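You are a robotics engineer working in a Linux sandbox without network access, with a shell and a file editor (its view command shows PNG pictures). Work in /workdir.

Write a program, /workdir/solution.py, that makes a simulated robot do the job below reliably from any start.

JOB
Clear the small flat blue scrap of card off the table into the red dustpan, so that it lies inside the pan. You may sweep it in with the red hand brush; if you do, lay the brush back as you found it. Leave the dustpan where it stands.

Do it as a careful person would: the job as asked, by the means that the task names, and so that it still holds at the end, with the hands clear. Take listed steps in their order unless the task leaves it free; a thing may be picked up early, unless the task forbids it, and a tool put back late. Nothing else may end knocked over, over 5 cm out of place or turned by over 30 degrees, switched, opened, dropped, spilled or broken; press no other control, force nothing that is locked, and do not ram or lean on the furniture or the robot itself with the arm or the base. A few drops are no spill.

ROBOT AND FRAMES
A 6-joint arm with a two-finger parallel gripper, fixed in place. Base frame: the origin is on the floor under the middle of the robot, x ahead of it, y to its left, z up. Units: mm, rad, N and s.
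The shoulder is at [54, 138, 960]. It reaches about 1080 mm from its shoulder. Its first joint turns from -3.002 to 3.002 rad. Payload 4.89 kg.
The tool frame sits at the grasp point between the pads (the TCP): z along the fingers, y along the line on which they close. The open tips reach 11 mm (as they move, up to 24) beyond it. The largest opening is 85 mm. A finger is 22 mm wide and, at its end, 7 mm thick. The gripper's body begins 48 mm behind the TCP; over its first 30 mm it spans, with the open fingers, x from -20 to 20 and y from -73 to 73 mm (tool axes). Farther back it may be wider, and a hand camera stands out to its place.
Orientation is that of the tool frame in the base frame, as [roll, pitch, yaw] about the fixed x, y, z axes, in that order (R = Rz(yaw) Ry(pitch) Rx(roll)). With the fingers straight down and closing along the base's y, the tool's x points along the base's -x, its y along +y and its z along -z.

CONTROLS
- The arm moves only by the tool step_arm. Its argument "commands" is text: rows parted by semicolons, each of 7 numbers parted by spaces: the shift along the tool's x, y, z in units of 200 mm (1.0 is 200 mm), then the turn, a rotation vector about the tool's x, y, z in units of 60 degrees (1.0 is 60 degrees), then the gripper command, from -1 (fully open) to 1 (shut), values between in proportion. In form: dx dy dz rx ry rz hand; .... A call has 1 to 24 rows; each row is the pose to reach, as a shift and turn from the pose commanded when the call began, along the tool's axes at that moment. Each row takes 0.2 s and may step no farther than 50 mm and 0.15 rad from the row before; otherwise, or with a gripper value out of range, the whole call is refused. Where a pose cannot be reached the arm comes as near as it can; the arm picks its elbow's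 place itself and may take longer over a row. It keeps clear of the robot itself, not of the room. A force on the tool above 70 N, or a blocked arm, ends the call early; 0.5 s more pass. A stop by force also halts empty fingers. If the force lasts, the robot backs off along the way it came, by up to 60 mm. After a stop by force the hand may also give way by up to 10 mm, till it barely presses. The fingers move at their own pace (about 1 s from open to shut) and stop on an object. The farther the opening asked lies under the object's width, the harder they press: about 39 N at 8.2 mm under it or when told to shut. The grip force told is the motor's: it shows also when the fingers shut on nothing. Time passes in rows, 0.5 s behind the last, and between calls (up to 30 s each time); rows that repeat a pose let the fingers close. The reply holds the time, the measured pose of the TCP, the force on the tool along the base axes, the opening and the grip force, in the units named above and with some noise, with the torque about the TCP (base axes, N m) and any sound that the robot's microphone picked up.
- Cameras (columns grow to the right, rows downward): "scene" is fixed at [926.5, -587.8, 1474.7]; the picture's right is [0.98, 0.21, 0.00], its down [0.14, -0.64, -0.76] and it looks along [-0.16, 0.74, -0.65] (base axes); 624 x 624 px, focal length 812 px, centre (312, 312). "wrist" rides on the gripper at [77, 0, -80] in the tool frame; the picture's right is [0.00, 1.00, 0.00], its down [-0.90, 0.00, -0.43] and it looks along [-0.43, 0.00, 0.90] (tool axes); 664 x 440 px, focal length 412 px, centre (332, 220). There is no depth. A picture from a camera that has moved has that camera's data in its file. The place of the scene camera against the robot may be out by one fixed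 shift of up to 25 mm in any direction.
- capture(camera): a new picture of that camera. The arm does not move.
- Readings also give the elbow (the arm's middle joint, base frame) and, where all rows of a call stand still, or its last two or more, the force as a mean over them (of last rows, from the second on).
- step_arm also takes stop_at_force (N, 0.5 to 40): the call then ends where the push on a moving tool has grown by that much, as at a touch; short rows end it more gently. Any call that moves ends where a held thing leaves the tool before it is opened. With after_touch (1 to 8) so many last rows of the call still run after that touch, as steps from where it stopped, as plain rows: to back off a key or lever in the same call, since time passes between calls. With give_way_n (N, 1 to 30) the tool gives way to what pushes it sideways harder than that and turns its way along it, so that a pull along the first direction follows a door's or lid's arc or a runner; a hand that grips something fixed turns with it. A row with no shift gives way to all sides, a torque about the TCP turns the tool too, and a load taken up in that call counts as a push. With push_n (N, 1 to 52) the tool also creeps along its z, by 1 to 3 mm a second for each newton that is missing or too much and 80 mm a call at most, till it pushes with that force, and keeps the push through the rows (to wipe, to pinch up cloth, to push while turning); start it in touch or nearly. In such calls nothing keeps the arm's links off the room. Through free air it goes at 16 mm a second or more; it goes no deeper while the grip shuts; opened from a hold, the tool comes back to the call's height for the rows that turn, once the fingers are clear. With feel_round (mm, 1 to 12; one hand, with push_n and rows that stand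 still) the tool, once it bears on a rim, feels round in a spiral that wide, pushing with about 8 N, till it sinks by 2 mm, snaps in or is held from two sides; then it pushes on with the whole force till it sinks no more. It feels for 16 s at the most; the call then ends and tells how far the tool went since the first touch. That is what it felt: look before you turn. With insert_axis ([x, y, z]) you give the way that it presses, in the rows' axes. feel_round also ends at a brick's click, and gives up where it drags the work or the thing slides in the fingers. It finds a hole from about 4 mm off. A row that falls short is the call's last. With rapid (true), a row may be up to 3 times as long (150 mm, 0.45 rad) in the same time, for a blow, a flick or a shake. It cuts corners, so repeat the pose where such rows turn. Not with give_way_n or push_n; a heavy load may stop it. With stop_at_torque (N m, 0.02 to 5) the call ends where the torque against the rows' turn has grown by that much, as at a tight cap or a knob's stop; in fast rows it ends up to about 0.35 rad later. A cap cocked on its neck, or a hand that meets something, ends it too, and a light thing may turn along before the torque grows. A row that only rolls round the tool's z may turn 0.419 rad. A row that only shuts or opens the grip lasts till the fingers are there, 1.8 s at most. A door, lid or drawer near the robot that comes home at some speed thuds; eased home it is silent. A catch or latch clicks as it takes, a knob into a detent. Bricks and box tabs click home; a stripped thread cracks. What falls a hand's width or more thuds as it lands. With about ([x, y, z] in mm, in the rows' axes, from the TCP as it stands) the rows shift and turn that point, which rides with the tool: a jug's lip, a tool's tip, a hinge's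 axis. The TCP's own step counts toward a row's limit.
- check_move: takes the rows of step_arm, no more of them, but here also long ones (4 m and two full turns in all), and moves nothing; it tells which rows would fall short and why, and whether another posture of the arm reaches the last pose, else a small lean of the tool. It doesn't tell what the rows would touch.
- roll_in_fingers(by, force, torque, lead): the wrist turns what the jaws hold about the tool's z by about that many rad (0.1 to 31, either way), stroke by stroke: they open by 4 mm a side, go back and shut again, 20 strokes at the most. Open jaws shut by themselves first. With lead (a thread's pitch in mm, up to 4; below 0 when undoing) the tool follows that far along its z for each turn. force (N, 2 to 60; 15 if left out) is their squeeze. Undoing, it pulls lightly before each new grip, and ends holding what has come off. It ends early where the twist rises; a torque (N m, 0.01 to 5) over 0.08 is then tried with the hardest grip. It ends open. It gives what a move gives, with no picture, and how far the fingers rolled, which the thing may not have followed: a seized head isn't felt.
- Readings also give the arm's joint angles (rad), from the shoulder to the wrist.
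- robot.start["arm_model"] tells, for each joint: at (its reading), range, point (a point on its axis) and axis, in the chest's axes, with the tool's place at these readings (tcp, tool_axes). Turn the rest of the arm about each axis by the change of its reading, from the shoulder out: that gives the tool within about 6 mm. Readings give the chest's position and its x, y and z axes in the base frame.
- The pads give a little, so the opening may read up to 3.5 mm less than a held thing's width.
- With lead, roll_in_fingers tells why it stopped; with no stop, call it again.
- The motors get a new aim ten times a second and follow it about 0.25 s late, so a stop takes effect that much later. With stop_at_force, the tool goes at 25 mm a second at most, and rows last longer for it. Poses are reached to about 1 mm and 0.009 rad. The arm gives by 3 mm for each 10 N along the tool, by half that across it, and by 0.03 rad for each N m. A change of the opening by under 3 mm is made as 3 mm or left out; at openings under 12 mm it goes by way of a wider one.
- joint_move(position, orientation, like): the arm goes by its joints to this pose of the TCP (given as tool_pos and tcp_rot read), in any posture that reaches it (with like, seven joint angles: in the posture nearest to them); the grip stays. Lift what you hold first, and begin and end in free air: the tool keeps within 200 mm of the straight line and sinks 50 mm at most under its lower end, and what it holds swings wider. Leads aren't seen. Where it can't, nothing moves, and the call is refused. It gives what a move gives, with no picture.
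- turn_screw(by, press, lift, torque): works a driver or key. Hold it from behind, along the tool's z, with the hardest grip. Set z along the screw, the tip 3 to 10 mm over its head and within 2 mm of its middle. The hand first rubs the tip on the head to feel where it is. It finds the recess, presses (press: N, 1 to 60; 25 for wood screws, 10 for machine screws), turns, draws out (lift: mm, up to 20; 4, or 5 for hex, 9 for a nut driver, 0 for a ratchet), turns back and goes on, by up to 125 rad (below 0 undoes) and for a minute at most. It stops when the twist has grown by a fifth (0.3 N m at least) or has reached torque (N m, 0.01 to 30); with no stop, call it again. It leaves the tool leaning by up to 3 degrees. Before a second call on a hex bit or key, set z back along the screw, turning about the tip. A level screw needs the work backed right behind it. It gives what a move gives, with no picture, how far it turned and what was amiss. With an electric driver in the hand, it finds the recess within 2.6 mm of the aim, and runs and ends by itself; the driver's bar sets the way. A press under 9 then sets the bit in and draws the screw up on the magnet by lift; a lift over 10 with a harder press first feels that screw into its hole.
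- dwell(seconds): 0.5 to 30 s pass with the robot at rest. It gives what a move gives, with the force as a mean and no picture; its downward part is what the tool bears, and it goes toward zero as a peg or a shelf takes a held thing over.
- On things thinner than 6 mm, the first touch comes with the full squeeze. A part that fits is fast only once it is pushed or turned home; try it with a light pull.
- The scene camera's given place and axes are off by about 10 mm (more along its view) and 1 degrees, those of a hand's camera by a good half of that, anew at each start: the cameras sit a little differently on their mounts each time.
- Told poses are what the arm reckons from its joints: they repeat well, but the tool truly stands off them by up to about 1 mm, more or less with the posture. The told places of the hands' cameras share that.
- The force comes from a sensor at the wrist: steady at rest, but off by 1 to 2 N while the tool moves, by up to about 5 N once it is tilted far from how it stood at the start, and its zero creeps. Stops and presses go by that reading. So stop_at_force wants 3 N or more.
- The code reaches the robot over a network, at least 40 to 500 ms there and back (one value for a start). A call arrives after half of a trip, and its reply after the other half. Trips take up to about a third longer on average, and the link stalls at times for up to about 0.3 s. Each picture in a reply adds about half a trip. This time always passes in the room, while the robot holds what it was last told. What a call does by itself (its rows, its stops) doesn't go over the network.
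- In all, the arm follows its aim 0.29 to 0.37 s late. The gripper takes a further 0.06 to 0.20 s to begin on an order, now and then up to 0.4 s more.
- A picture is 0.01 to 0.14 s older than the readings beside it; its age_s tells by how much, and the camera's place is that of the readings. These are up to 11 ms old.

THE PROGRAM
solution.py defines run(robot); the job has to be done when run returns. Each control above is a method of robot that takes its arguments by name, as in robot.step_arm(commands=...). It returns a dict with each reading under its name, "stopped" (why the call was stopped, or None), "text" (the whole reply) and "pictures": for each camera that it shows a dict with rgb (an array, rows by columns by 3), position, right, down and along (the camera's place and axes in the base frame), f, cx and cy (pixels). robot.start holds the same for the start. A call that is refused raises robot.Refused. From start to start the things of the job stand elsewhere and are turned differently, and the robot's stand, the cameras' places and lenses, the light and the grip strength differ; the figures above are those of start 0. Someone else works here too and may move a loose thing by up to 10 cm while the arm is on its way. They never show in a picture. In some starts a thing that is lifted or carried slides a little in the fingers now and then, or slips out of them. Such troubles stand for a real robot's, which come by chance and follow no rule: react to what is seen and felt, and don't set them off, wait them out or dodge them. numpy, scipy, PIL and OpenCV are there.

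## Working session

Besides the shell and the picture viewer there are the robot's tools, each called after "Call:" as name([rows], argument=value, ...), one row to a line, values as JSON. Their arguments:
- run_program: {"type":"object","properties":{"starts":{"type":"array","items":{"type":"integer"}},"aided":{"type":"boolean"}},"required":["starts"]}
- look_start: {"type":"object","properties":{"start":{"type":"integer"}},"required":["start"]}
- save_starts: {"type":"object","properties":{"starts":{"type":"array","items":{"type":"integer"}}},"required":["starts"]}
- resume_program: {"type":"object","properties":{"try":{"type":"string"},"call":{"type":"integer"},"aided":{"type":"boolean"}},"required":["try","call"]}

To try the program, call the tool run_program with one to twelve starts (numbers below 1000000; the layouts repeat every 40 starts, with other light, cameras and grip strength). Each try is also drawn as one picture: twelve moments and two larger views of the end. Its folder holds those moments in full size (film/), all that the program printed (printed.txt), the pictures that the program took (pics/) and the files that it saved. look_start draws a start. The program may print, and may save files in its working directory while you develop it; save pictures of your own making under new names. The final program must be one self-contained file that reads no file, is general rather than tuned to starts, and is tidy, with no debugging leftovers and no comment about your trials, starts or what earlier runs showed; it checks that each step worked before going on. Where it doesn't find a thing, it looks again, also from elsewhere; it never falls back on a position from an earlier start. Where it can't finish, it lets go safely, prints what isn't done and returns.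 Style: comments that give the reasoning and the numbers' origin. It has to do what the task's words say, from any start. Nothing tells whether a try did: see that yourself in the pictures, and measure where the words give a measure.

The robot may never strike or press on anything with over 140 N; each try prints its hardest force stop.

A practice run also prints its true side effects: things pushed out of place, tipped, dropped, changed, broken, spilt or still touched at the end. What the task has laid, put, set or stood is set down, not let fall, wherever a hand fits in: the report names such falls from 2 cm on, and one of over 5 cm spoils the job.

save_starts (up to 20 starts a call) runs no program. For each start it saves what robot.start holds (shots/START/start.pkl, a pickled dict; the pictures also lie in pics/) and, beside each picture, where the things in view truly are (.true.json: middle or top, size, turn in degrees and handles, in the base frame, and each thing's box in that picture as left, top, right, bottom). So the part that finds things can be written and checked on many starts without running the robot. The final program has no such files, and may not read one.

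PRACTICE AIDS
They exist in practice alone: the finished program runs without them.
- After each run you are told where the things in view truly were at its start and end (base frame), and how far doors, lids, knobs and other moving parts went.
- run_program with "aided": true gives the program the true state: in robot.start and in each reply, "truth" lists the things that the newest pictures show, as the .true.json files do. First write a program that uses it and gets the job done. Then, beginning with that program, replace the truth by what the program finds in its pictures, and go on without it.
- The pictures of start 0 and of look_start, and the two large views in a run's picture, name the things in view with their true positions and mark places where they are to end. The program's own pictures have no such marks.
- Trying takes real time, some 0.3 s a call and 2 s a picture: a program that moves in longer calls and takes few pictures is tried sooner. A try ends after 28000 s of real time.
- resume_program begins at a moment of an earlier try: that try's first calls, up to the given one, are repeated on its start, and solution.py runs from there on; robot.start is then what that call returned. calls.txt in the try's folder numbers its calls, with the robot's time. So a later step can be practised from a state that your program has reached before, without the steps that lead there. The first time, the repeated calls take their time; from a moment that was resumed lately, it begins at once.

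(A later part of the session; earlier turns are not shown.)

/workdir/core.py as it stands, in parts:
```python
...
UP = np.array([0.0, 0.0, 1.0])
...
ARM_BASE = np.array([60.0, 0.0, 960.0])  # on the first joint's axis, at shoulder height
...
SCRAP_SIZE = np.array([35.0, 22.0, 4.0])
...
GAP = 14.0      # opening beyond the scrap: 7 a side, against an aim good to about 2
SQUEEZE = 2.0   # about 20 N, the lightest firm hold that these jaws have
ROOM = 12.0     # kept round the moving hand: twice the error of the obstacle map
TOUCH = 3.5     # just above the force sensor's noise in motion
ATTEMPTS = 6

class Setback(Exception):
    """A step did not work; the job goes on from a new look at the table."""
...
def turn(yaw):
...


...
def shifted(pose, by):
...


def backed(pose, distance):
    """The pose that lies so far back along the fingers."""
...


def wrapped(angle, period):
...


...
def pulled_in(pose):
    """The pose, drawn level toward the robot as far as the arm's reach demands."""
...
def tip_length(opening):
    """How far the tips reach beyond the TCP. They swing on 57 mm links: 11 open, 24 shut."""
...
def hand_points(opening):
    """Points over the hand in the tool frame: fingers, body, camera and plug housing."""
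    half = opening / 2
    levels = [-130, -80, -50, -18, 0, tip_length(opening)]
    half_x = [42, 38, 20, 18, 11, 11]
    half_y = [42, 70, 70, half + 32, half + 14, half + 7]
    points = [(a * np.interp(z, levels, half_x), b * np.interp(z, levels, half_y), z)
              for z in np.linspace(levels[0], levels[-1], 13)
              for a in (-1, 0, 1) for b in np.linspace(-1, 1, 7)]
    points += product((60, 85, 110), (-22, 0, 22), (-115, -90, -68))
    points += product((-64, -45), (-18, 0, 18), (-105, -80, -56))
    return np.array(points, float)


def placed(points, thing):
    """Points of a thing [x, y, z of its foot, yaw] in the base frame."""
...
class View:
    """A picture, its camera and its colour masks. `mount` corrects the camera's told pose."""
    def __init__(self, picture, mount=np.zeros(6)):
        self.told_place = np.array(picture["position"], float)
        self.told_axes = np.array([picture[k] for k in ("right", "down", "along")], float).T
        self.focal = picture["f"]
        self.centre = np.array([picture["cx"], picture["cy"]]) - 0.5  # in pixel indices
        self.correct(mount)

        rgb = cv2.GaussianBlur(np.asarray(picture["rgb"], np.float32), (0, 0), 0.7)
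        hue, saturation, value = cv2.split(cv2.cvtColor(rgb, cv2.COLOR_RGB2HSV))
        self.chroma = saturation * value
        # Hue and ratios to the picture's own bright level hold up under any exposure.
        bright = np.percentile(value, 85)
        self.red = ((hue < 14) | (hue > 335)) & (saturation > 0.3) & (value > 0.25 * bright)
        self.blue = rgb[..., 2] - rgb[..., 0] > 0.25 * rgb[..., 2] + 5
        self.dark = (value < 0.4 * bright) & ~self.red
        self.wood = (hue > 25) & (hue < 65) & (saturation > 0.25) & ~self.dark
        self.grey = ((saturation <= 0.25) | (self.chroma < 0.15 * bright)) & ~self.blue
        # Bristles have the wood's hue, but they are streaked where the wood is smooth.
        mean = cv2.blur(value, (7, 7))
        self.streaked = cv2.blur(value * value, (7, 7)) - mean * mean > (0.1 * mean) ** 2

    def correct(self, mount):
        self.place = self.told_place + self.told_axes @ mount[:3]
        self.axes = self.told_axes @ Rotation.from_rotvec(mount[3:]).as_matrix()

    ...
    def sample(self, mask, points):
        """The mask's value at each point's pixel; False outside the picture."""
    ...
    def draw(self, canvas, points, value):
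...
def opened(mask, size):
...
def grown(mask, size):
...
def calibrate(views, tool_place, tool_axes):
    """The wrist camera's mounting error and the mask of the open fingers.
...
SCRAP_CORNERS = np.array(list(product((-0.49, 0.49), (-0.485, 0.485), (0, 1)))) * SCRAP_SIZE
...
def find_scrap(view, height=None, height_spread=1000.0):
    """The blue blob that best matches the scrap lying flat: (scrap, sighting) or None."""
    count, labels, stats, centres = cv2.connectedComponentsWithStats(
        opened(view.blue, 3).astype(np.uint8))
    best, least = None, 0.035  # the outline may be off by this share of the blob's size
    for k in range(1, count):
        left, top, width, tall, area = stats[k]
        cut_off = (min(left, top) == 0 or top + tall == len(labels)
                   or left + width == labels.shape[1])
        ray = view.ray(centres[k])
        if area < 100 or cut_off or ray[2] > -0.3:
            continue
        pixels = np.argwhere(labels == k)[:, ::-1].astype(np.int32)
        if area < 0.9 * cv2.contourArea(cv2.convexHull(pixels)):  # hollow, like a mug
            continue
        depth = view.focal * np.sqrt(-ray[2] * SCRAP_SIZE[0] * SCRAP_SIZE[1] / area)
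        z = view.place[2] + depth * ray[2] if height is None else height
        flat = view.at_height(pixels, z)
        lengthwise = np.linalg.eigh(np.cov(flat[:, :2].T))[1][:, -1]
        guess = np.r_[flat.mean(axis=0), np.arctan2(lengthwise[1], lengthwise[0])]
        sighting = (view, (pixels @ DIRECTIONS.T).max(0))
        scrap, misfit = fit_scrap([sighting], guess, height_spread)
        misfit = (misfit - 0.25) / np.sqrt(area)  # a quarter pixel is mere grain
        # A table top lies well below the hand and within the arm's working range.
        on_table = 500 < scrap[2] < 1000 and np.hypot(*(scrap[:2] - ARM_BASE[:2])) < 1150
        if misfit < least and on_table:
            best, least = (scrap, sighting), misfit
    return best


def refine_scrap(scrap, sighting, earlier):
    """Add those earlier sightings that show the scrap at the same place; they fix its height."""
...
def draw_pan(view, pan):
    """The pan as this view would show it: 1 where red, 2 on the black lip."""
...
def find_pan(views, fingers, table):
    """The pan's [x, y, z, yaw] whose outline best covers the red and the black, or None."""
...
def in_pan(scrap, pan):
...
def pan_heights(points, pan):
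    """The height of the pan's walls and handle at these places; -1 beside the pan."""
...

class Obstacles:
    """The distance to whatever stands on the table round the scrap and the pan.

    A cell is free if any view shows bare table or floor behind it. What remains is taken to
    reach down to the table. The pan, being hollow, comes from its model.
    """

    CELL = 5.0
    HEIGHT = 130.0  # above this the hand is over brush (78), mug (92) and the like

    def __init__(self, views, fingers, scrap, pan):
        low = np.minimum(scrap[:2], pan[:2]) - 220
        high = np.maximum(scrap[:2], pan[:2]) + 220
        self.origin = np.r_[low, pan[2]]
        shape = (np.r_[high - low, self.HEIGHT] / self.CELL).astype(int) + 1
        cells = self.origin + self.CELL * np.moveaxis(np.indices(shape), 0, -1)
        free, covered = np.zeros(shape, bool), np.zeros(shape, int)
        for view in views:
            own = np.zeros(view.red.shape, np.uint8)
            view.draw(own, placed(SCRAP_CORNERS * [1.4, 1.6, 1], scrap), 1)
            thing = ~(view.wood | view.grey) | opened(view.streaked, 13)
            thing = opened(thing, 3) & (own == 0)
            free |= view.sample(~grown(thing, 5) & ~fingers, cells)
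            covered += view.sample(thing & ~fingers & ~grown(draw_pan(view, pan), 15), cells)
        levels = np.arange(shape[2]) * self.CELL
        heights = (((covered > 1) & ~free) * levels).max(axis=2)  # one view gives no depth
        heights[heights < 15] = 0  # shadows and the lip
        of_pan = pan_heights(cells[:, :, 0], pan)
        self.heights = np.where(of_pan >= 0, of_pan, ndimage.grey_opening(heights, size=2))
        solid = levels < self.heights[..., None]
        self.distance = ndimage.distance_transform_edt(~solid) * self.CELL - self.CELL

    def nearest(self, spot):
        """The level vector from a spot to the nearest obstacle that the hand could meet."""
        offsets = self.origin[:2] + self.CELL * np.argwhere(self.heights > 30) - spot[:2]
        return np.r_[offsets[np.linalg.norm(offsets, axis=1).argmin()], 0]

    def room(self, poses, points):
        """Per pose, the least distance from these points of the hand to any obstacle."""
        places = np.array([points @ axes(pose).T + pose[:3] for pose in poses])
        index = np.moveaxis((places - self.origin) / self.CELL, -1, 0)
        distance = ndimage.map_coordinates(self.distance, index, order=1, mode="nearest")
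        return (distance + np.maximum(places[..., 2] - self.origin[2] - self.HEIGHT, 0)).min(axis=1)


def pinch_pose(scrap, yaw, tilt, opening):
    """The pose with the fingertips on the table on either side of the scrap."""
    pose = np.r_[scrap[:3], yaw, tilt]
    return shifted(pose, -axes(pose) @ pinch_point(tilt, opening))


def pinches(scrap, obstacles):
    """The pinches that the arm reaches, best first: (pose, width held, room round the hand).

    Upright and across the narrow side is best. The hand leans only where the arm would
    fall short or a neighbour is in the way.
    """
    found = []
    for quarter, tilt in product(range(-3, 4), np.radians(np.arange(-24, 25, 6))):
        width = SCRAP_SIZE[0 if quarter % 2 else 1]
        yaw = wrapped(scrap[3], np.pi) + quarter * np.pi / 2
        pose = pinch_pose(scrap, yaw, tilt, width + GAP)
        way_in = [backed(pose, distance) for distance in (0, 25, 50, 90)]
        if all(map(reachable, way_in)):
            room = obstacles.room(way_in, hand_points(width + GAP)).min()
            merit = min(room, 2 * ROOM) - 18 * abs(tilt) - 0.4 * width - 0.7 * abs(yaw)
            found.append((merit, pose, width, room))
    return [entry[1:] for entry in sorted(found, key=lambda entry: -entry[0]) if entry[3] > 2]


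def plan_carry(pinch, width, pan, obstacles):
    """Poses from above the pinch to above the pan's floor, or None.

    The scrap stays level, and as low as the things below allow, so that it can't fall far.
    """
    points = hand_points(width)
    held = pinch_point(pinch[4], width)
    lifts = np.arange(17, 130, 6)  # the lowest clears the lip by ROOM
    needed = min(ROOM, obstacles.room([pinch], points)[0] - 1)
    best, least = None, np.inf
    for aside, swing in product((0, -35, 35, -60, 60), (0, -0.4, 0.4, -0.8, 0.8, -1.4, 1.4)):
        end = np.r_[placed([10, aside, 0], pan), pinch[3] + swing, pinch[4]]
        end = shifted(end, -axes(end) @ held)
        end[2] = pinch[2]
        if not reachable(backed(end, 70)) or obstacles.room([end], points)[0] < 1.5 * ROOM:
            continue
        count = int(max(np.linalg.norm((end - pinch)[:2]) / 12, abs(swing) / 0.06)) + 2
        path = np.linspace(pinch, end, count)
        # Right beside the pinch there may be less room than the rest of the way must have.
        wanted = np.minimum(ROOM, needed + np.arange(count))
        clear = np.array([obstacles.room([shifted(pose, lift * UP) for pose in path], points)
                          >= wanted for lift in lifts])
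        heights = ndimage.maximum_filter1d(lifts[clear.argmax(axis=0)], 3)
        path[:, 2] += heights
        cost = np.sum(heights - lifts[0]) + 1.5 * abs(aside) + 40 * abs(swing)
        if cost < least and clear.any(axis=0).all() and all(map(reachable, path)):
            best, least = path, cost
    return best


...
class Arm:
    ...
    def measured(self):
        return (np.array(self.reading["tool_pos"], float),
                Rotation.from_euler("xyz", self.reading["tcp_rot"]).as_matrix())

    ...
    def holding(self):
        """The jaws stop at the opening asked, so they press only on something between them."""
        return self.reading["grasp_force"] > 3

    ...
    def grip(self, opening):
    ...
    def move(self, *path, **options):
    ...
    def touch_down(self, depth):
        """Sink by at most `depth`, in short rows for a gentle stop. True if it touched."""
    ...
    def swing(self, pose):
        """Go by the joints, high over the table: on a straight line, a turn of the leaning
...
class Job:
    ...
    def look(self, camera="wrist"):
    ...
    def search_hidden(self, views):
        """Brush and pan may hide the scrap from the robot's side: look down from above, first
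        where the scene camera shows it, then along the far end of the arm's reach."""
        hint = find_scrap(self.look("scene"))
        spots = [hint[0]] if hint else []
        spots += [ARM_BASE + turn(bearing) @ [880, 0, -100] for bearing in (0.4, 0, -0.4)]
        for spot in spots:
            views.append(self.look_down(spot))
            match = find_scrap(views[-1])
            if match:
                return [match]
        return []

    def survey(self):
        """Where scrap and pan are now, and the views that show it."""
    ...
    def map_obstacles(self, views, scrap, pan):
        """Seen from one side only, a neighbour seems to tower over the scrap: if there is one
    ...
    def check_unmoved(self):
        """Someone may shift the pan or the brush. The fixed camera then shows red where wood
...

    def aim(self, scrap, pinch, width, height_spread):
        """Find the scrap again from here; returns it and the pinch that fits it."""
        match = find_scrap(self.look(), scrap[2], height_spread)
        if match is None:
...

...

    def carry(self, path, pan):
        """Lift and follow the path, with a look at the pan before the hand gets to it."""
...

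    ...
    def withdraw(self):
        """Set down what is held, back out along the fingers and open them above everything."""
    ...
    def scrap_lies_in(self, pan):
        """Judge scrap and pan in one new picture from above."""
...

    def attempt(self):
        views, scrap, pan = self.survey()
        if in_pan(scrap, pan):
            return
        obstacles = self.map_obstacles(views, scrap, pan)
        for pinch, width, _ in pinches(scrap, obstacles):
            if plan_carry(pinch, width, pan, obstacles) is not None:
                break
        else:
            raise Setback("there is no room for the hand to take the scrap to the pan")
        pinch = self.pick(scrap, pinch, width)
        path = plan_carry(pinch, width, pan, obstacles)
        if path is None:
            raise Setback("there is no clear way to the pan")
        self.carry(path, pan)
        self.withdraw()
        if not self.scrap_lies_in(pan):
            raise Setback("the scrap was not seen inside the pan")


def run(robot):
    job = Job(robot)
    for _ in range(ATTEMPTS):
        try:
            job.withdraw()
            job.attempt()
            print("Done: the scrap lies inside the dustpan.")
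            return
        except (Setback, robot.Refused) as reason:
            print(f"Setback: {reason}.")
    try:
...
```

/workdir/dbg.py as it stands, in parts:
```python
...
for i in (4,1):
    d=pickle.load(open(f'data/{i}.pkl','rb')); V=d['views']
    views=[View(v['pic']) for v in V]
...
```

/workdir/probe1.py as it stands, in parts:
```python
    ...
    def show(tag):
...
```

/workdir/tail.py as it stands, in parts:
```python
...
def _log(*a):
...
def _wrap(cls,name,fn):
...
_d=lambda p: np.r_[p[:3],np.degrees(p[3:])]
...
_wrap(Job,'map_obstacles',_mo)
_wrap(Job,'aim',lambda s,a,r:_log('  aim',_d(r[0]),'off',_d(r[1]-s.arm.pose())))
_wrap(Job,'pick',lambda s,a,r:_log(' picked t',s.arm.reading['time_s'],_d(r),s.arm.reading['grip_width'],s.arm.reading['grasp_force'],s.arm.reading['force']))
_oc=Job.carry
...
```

View /tmp/a.png

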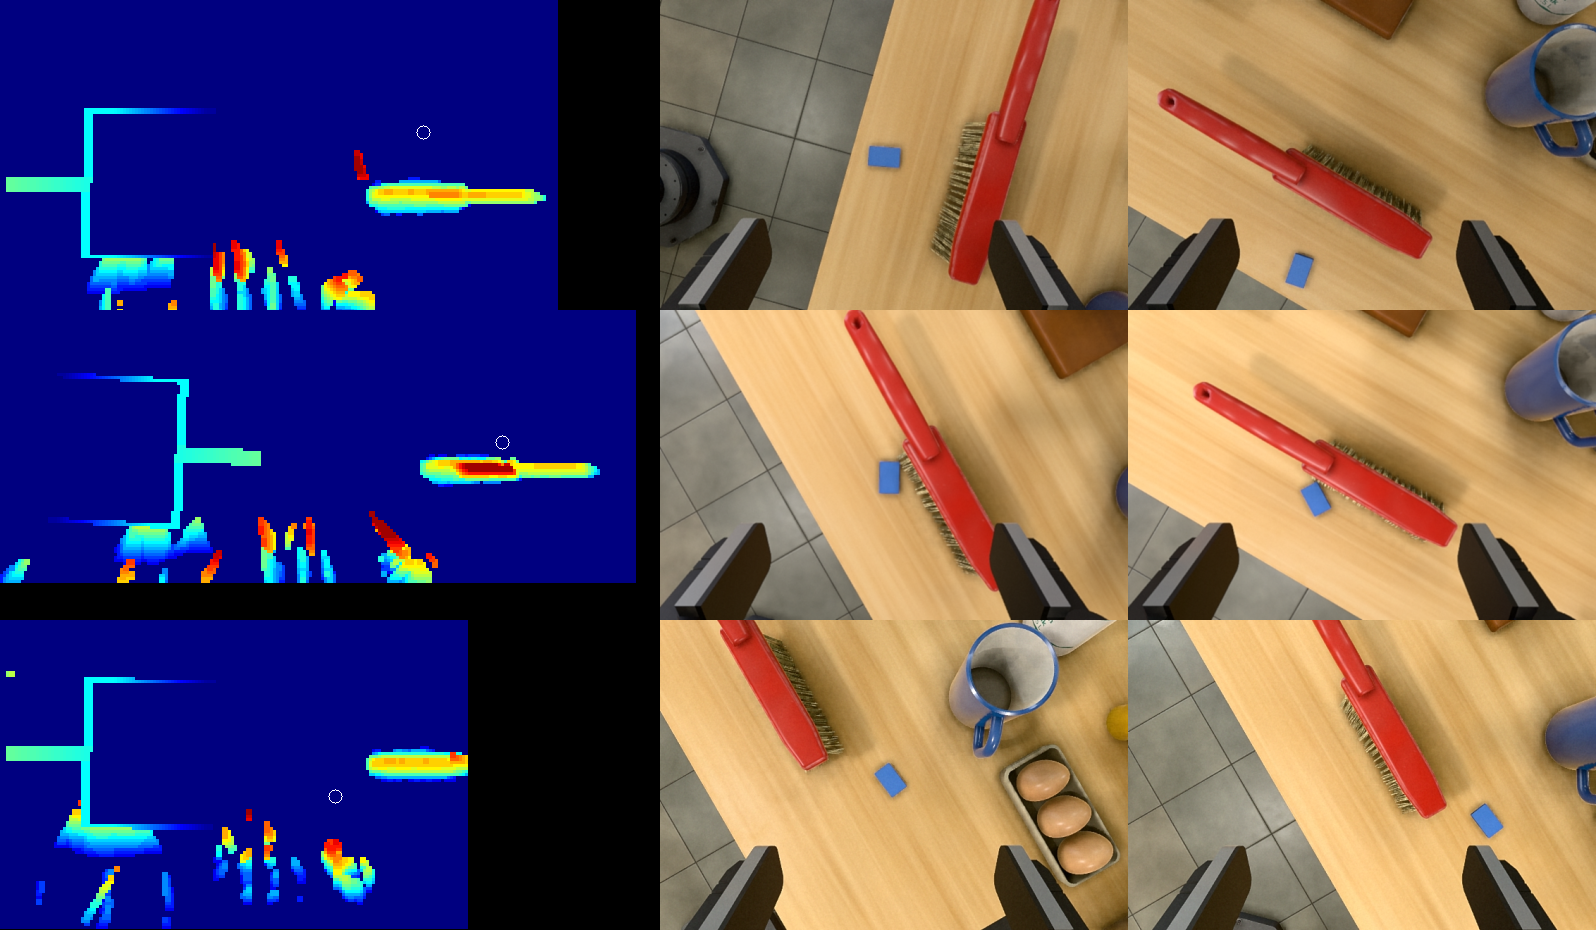

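```bash
cd /workdir; python3 - <<'EOF'
s=open('core.py').read()
def rep(a,b):
    global s
    assert s.count(a)==1,a
    s=s.replace(a,b)
def between(a,b,new):
    global s
    i=s.index(a); j=s.index(b,i); s=s[:i]+new+s[j:]

rep("ATTEMPTS = 6","SHUT = 3.0      # the opening for pressing: both tips fit on the scrap and don't squeeze\nATTEMPTS = 8")
rep("half_y = [42, 70, 70, half + 32, half + 14, half + 7]","half_y = [42, 61 + half / 4, 61 + half / 4, half + 32, half + 14, half + 7]")
between("        bright = np.percentile","    def correct",'''        bright = np.percentile(value, 93)
        self.red = ((hue < 14) | (hue > 335)) & (saturation > 0.3) & (value > 0.25 * bright)
        self.blue = rgb[..., 2] - rgb[..., 0] > 0.25 * rgb[..., 2] + 5
        self.dark = (value < 0.4 * bright) & ~self.red
        # Bristles have the wood's hue, but they are streaked where the wood is smooth.
        mean = cv2.blur(value, (7, 7))
        smooth = cv2.blur(value * value, (7, 7)) - mean * mean < (0.08 * mean) ** 2
        self.wood = (hue > 22) & (hue < 65) & (self.chroma > 0.18 * bright) & smooth

''')
rep('''    best, least = None, 0.035  # the outline may be off by this share of the blob's size
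''','''    # The outline may be off by this share of the blob's size. With the height known, the
    # size itself rules out other things, and a corner may be hidden by the bristles.
    best, least = None, 0.035 if height is None else 0.06
''')
between("class Obstacles:","    def room(self, poses, points):",'''class Obstacles:
    """A map of the table round the scrap and the pan, and of what stands on it.

    A cell is taken if every view of it shows the same kind of thing there, red or other,
    rather than the bare table or floor behind. What is taken counts down to the table.
    The pan, being hollow, comes from its model.
    """

    CELL = 5.0
    HEIGHT = 100.0  # above this the hand is over the brush (78), a mug (92) and the like

    def __init__(self, views, fingers, scrap, pan):
        low = np.minimum(scrap[:2], pan[:2]) - 220
        high = np.maximum(scrap[:2], pan[:2]) + 220
        self.origin = np.r_[low, pan[2]]
        shape = (np.r_[high - low, self.HEIGHT] / self.CELL).astype(int) + 1
        cells = self.origin + self.CELL * np.moveaxis(np.indices(shape), 0, -1)
        ground = cells[:, :, 0]

        # The table's top: wood at the same spot from two sides, which the floor can't mimic.
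        wood = sum(view.sample(view.wood & ~fingers, ground).astype(int) for view in views) > 1
        outline = cv2.convexHull(np.argwhere(opened(wood, 7))[:, ::-1].astype(np.int32))
        table = cv2.fillConvexPoly(np.zeros(wood.shape, np.uint8), outline, 1)
        corners = ground[outline[:, 0, 1], outline[:, 0, 0]]
        # Only on the robot's side of it does the floor show.
        corners = np.vstack([corners, corners + (corners - ARM_BASE) * [1, 1, 0]])

        seen, red, other = np.zeros((3, *shape), int)
        for view in views:
            over_table = np.zeros(view.red.shape, np.uint8)
            view.draw(over_table, corners, 1)
            view.draw(over_table, placed(SCRAP_CORNERS * [1.3, 1.5, 1], scrap), 0)
            known = ~fingers & ~grown(draw_pan(view, pan), 15)
            # Opening drops mere edges; filling keeps wood-coloured contents, such as eggs.
            things = (over_table > 0) & ~view.wood & ~grown(view.red, 5) & known
            things = opened(ndimage.binary_fill_holes(things) & (over_table > 0), 11)
            seen += view.sample(known, cells)
            red += view.sample(known & grown(view.red, 5), cells)
            other += view.sample(known & grown(things, 5), cells)
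        taken = (seen > 1) & (np.maximum(red, other) == seen)  # one view gives no depth
        levels = np.arange(shape[2]) * self.CELL
        heights = ndimage.grey_opening((taken * levels).max(axis=2), size=2)
        heights[heights < 20] = 0  # shadows and fringes of bristles
        of_pan = pan_heights(ground, pan)
        self.heights = np.where(of_pan >= 0, of_pan, heights)

        def distance_to(mask):
            return (ndimage.distance_transform_edt(~mask) - 0.5) * self.CELL

        self.distance = distance_to(levels < self.heights[..., None])
        self.to_edge = distance_to(table == 0)
        self.to_things = distance_to((self.heights > 0) | (of_pan >= 0))

    def at(self, field, places):
        index = np.moveaxis((places - self.origin) / self.CELL, -1, 0)[:field.ndim]
        return ndimage.map_coordinates(field, index, order=1, mode="nearest")

    def nearest(self, spot):
        """The level vector from a spot to the nearest obstacle that the hand could meet."""
        offsets = self.origin[:2] + self.CELL * np.argwhere(self.heights > 30) - spot[:2]
        return np.r_[offsets[np.linalg.norm(offsets, axis=1).argmin()], 0]

''')
between("        index = np.moveaxis((places - self.origin) / self.CELL, -1, 0)\n        distance","def pinch_pose",'''        above = np.maximum(places[..., 2] - self.origin[2] - self.HEIGHT, 0)
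        return np.hypot(self.at(self.distance, places).clip(0), above).min(axis=1)


''')
between("def pinches(","def plan_carry",'''def room_on_way_in(pose, opening, obstacles):
    """The room round the hand as it comes in along the fingers; -1 if the arm falls short."""
    way = [backed(pose, distance) for distance in (0, 25, 50, 90)]
    return obstacles.room(way, hand_points(opening)).min() if all(map(reachable, way)) else -1


def plan_pinch(scrap, pan, obstacles, least_room):
    """The best pinch from which the pan can be reached: (pose, width held) or None.

    Upright and across the narrow side is best. The hand leans only where the arm would
    fall short or a neighbour is in the way; beyond 24 degrees the camera nears the table.
    """
    options = []
    for quarter, tilt in product(range(-3, 4), np.radians(np.arange(-24, 25, 6))):
        width = SCRAP_SIZE[0 if quarter % 2 else 1]
        yaw = wrapped(scrap[3], np.pi) + quarter * np.pi / 2
        pose = pinch_pose(scrap, yaw, tilt, width + GAP)
        room = room_on_way_in(pose, width + GAP, obstacles)
        if room >= least_room:
            merit = min(room, 2 * ROOM) - 18 * abs(tilt) - 0.4 * width - 0.7 * abs(yaw)
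            options.append((merit, pose, width))
    for _, pose, width in sorted(options, key=lambda option: -option[0]):
        if plan_carry(pose, width, pan, obstacles) is not None:
            return pose, width
    return None


def plan_slide(scrap, obstacles):
    """How to draw the scrap into the open with shut fingers: (pose, shift) or None.

    Pressing on its top needs no room beside it and suits any yaw, so the hand can lean
    away from a neighbour, or toward the robot to reach farther. With the camera uppermost
    it may lean by 36 degrees.
    """
    presses = []
    for yaw, tilt in product(np.radians(np.arange(-195, 196, 15)),
                             np.radians([-36, -30, -24, -12, 0, 12, 24])):
        pose = pinch_pose(scrap, yaw, tilt, SHUT)
        room = room_on_way_in(shifted(pose, SCRAP_SIZE[2] * UP), SHUT, obstacles)
        if room > 0:
            presses.append((min(room, 2 * ROOM) - 8 * abs(tilt) - 0.3 * abs(yaw), room, pose))
    presses.sort(key=lambda press: -press[0])

    def openness(spot):
        """The hand is 70 mm to each side, and upright it reaches 850 mm out."""
        return (min(obstacles.at(obstacles.to_things, spot[None])[0], 100)
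                + 0.5 * min(obstacles.at(obstacles.to_edge, spot[None])[0], 45)
                - 0.6 * max(np.hypot(*(spot - ARM_BASE)[:2]) - 850, 0))

    shifts = [turn(bearing) @ [length, 0, 0]
              for bearing in np.arange(24) * np.pi / 12 for length in (40, 70, 100, 140)]
    shifts.sort(key=lambda shift: 0.12 * np.linalg.norm(shift) - openness(scrap[:3] + shift))
    shares = np.linspace(0, 1, 12)[:, None]
    for shift in shifts:
        track = scrap[:3] + shares * shift
        # The scrap (21 mm to a corner) must stay clear, or at least get no nearer than it is.
        margins = [obstacles.at(field, track) for field in (obstacles.to_things, obstacles.to_edge)]
        if (openness(track[-1]) < openness(track[0]) + 5
                or any(margin.min() < min(margin[0] - 2, 30) for margin in margins)):
            continue
        for _, room, pose in presses[:12]:
            way = [shifted(pose, by + SCRAP_SIZE[2] * UP) for by in shares * shift]
            if (obstacles.room(way, hand_points(SHUT)).min() >= min(room - 1, ROOM)
                    and room_on_way_in(way[-1], SHUT, obstacles) > 0):
                return pose, shift
    return None


''')
rep("lifts = np.arange(17, 130, 6)","lifts = np.arange(17, 120, 6)")
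rep('''        """The jaws stop at the opening asked, so they press only on something between them."""
        return self.reading["grasp_force"] > 3''','''        """The jaws stop at the opening asked, so they press only on something between them."""
        return self.reading["grasp_force"] > 3 and self.reading["grip_width"] > 12''')
rep("[880, 0, -100] for bearing in (0.4, 0, -0.4)]","[1000, 0, -100] for bearing in (0.4, 0, -0.4)]")
between("    def aim(self","    def carry(",'''    def aim(self, scrap, pose, opening, height_spread):
        """Find the scrap again from here; returns it and the pose, fitted to it anew."""
        match = find_scrap(self.look(), scrap[2], height_spread)
        if match is None:
            raise Setback("the scrap is not in front of the fingers")
        seen = match[0]
        twist = wrapped(seen[3] - scrap[3], np.pi)
        if np.linalg.norm((seen - scrap)[:2]) > 12 or abs(twist) > 0.2:
            raise Setback("the scrap has been moved")
        return seen, pinch_pose(seen, pose[3] + twist, pose[4], opening)

    def approach(self, scrap, pose, opening, last_look):
        """Come in along the fingers, aiming twice on the way; the nearer, the better."""
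        # A joint move may sink by 50 mm, so it ends well above everything.
        self.arm.swing(pulled_in(backed(pose, 200)))
        self.arm.grip(opening)
        self.low = True
        self.arm.move(backed(pose, 90))
        scrap, pose = self.aim(scrap, pose, opening, 6)
        self.check_unmoved()
        self.arm.move(backed(pose, last_look), stride=15)
        return self.aim(scrap, pose, opening, 4)

    def slide(self, scrap, pose, shift):
        """Press on the scrap and draw it along. The next survey shows whether it followed."""
        arm = self.arm
        # From nearer than this, the shut fingers would hide the scrap.
        scrap, pose = self.approach(scrap, pose, SHUT, last_look=60)
        arm.move(backed(pose, 18), stride=8, stop_at_force=2 * TOUCH)
        if not arm.touch_down(22):
            raise Setback("the fingers did not meet the scrap")
        pressed = shifted(arm.pose(), -2 * UP)  # the arm gives 3 mm for 10 N: about 6 N
        arm.move(pressed, shifted(pressed, shift), stride=5, stop_at_force=25)

    def pick(self, scrap, pinch, width):
        """Pinch the scrap. Returns the hand's pose then, and the table's height as felt."""
        arm, opening = self.arm, width + GAP
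        scrap, pinch = self.approach(scrap, pinch, opening, last_look=35)

        # The edge to be gripped is 4 mm high, so the table's height is felt, not estimated.
        arm.move(shifted(pinch, 12 * UP), stride=8, stop_at_force=2 * TOUCH)
        for _ in range(3):
            if not arm.touch_down(22):
                raise Setback("the fingers did not meet the table")
            scrap[2] += arm.pose()[2] - pinch[2]
            scrap, pinch = self.aim(scrap, pinch, opening, 0.7)
            along, across, _ = (pinch - arm.pose())[:3] @ turn(pinch[3])
            if abs(along) < 4 and abs(across) < 3 and abs(pinch[3] - arm.pose()[3]) < 0.08:
                break
            arm.move(shifted(arm.pose(), 8 * UP), shifted(pinch, 8 * UP), stride=5)
        else:
            raise Setback("the fingers did not come down beside the scrap")

        # The tips reach farther as they shut: rise by that much and a little more.
        arm.move(shifted(arm.pose(), (tip_length(width) - tip_length(opening) + 0.7) * UP))
        arm.grip(width - SQUEEZE)
        if not arm.holding() or abs(arm.reading["grip_width"] - width) > 3:
            raise Setback("the pinch missed")
        return arm.pose(), scrap[2]

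''')
between("    def attempt(self):","def run(robot)",'''    def attempt(self):
        """One round from a new survey. True if the scrap is then seen inside the pan."""
        views, scrap, pan = self.survey()
        if in_pan(scrap, pan):
            return True
        obstacles = self.map_obstacles(views, scrap, pan)
        pinch = plan_pinch(scrap, pan, obstacles, least_room=10)
        if pinch is None:
            slide = plan_slide(scrap, obstacles)
            if slide is not None:
                print("Drawing the scrap into the open first.")
                self.slide(scrap, *slide)
                return False
            pinch = plan_pinch(scrap, pan, obstacles, least_room=2)
        if pinch is None:
            raise Setback("there is no room for the hand at the scrap")
        pose, table = self.pick(scrap, *pinch)
        obstacles.origin[2] = pan[2] = table
        path = plan_carry(pose, pinch[1], pan, obstacles)
        if path is None:
            raise Setback("there is no clear way to the pan")
        self.carry(path, pan)
        self.withdraw()
        return self.scrap_lies_in(pan)


''')
rep('''            job.attempt()
            print("Done: the scrap lies inside the dustpan.")
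            return
''','''            if job.attempt():
                print("Done: the scrap lies inside the dustpan.")
                return
''')
open('core.py','w').write(s)

t=open('tail.py').read()
i=t.index("def _mo"); j=t.index("_wrap(Job,'aim'")
t=t[:i]+'''_n=[0]
_oi=Obstacles.__init__
def _init(s,views,fingers,scrap,pan):
    _oi(s,views,fingers,scrap,pan); _n[0]+=1
    _pk.dump(([(v.told_place,v.place,v.axes) for v in views],fingers,scrap.copy(),pan.copy()),open('obst%d.pkl'%_n[0],'wb'))
Obstacles.__init__=_init
_op=plan_pinch
def plan_pinch(scrap,pan,ob,least_room):
    r=_op(scrap,pan,ob,least_room); _log(' pinch',r and (np.degrees(r[0][3:]),int(r[1]),'room %.0f'%room_on_way_in(r[0],r[1]+GAP,ob))); return r
_os=plan_slide
def plan_slide(scrap,ob):
    r=_os(scrap,ob); _log(' slide',r and (np.degrees(r[0][3:]),r[1],'room %.0f'%room_on_way_in(shifted(r[0],4*UP),SHUT,ob))); return r
_wrap(Job,'slide',lambda s,a,r:_log(' slid',_d(s.arm.pose()),s.arm.reading['force']))
'''+t[j:].replace("_d(r),s.arm","_d(r[0]),s.arm")
open('tail.py','w').write(t)
EOF
cat > offline.py <<'EOF'
import pickle,time,sys,cv2,numpy as np
from core import *
np.set_printoptions(precision=0,suppress=True,linewidth=200)
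ims=[]
for i in [1,4,5,7,8,9,11,13,14,18,22,27]:
    d=pickle.load(open(f'data/{i}.pkl','rb')); V=d['views']
    views=[View(v['pic']) for v in V]
    mount,fing=calibrate(views[:3],np.array(V[2]['tool_pos']),Rotation.from_euler('xyz',V[2]['tcp_rot']).as_matrix())
    for v in views: v.correct(mount)
    found=[m for m in map(find_scrap,views[:3]) if m]; sg=[s for _,s in found]
    rough=refine_scrap(found[-1][0],sg[-1],sg[:-1]); m=find_scrap(views[3],rough[2],15); scrap=refine_scrap(*m,sg)
    pan=find_pan(views[:4],fing,scrap[2]); t1=time.time()
    ob=Obstacles(views[:4],fing,scrap,pan); P=plan_pinch(scrap,pan,ob,10); S=plan_slide(scrap,ob)
    print(i,P and (np.degrees(P[0][3:]),int(P[1]),int(room_on_way_in(P[0],P[1]+GAP,ob))),S and (np.degrees(S[0][3:]),S[1],int(room_on_way_in(S[0],SHUT,ob))),'%.1f'%(time.time()-t1))
    im=cv2.applyColorMap((ob.heights*2.5).astype(np.uint8),cv2.COLORMAP_JET); im[ob.to_edge<0]//=3; im=cv2.resize(im,None,fx=2.5,fy=2.5,interpolation=cv2.INTER_NEAREST)
    px=lambda p:(int((p[1]-ob.origin[1])/2),int((p[0]-ob.origin[0])/2))
    cv2.circle(im,px(scrap),7,(255,255,255))
    if P:
        for p in plan_carry(*P,pan,ob): cv2.circle(im,px(p),1,(255,255,255) if p[2]-P[0][2]<45 else (255,0,255),-1)
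    if S: cv2.line(im,px(scrap),px(scrap[:3]+S[1]),(0,255,0))
    cv2.putText(im,str(i),(3,15),0,.5,(255,255,255)); c=np.zeros((270,500,3),np.uint8); c[:im.shape[0],:im.shape[1]]=im[:270,:500]; ims.append(c)
cv2.imwrite('/tmp/a.png',np.vstack([np.hstack(ims[k:k+3]) for k in range(0,12,3)]))
EOF
python3 offline.py; cat core.py tail.py > solution.py
```

```text
1 (array([15., 24.]), 22, 12) (array([15., 24.]), array([-26., -97.,   0.]), 12) 0.6
4 (array([156.,   0.]), 22, 28) (array([0., 0.]), array([ 0., 40.,  0.]), 20) 0.6
5 (array([-88., -18.]), 22, 13) (array([-75., -24.]), array([-49., -49.,   0.]), 23) 0.4
7 None (array([165., -36.]), array([  -0., -140.,    0.]), 17) 0.4
8 None (array([ 0., 24.]), array([ -36., -135.,    0.]), 8) 0.4
9 (array([28.,  0.]), 22, 67) (array([0., 0.]), array([10., 39.,  0.]), 63) 0.7
11 (array([81.,  0.]), 22, 83) (array([0., 0.]), array([40.,  0.,  0.]), 76) 0.7
13 None (array([-120.,  -30.]), array([-71., -71.,   0.]), 28) 0.3
14 (array([47., 12.]), 22, 23) (array([ 0., 12.]), array([ 10., -39.,   0.]), 30) 0.9
18 (array([-94.,  18.]), 22, 25) (array([0., 0.]), array([35., 61.,  0.]), 25) 0.5
22 (array([-20.,  24.]), 35, 24) (array([ 0., 24.]), array([-49.,  49.,   0.]), 25) 0.4
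27 None (array([-120.,  -36.]), array([-135.,  -36.,    0.]), 23) 0.2
```

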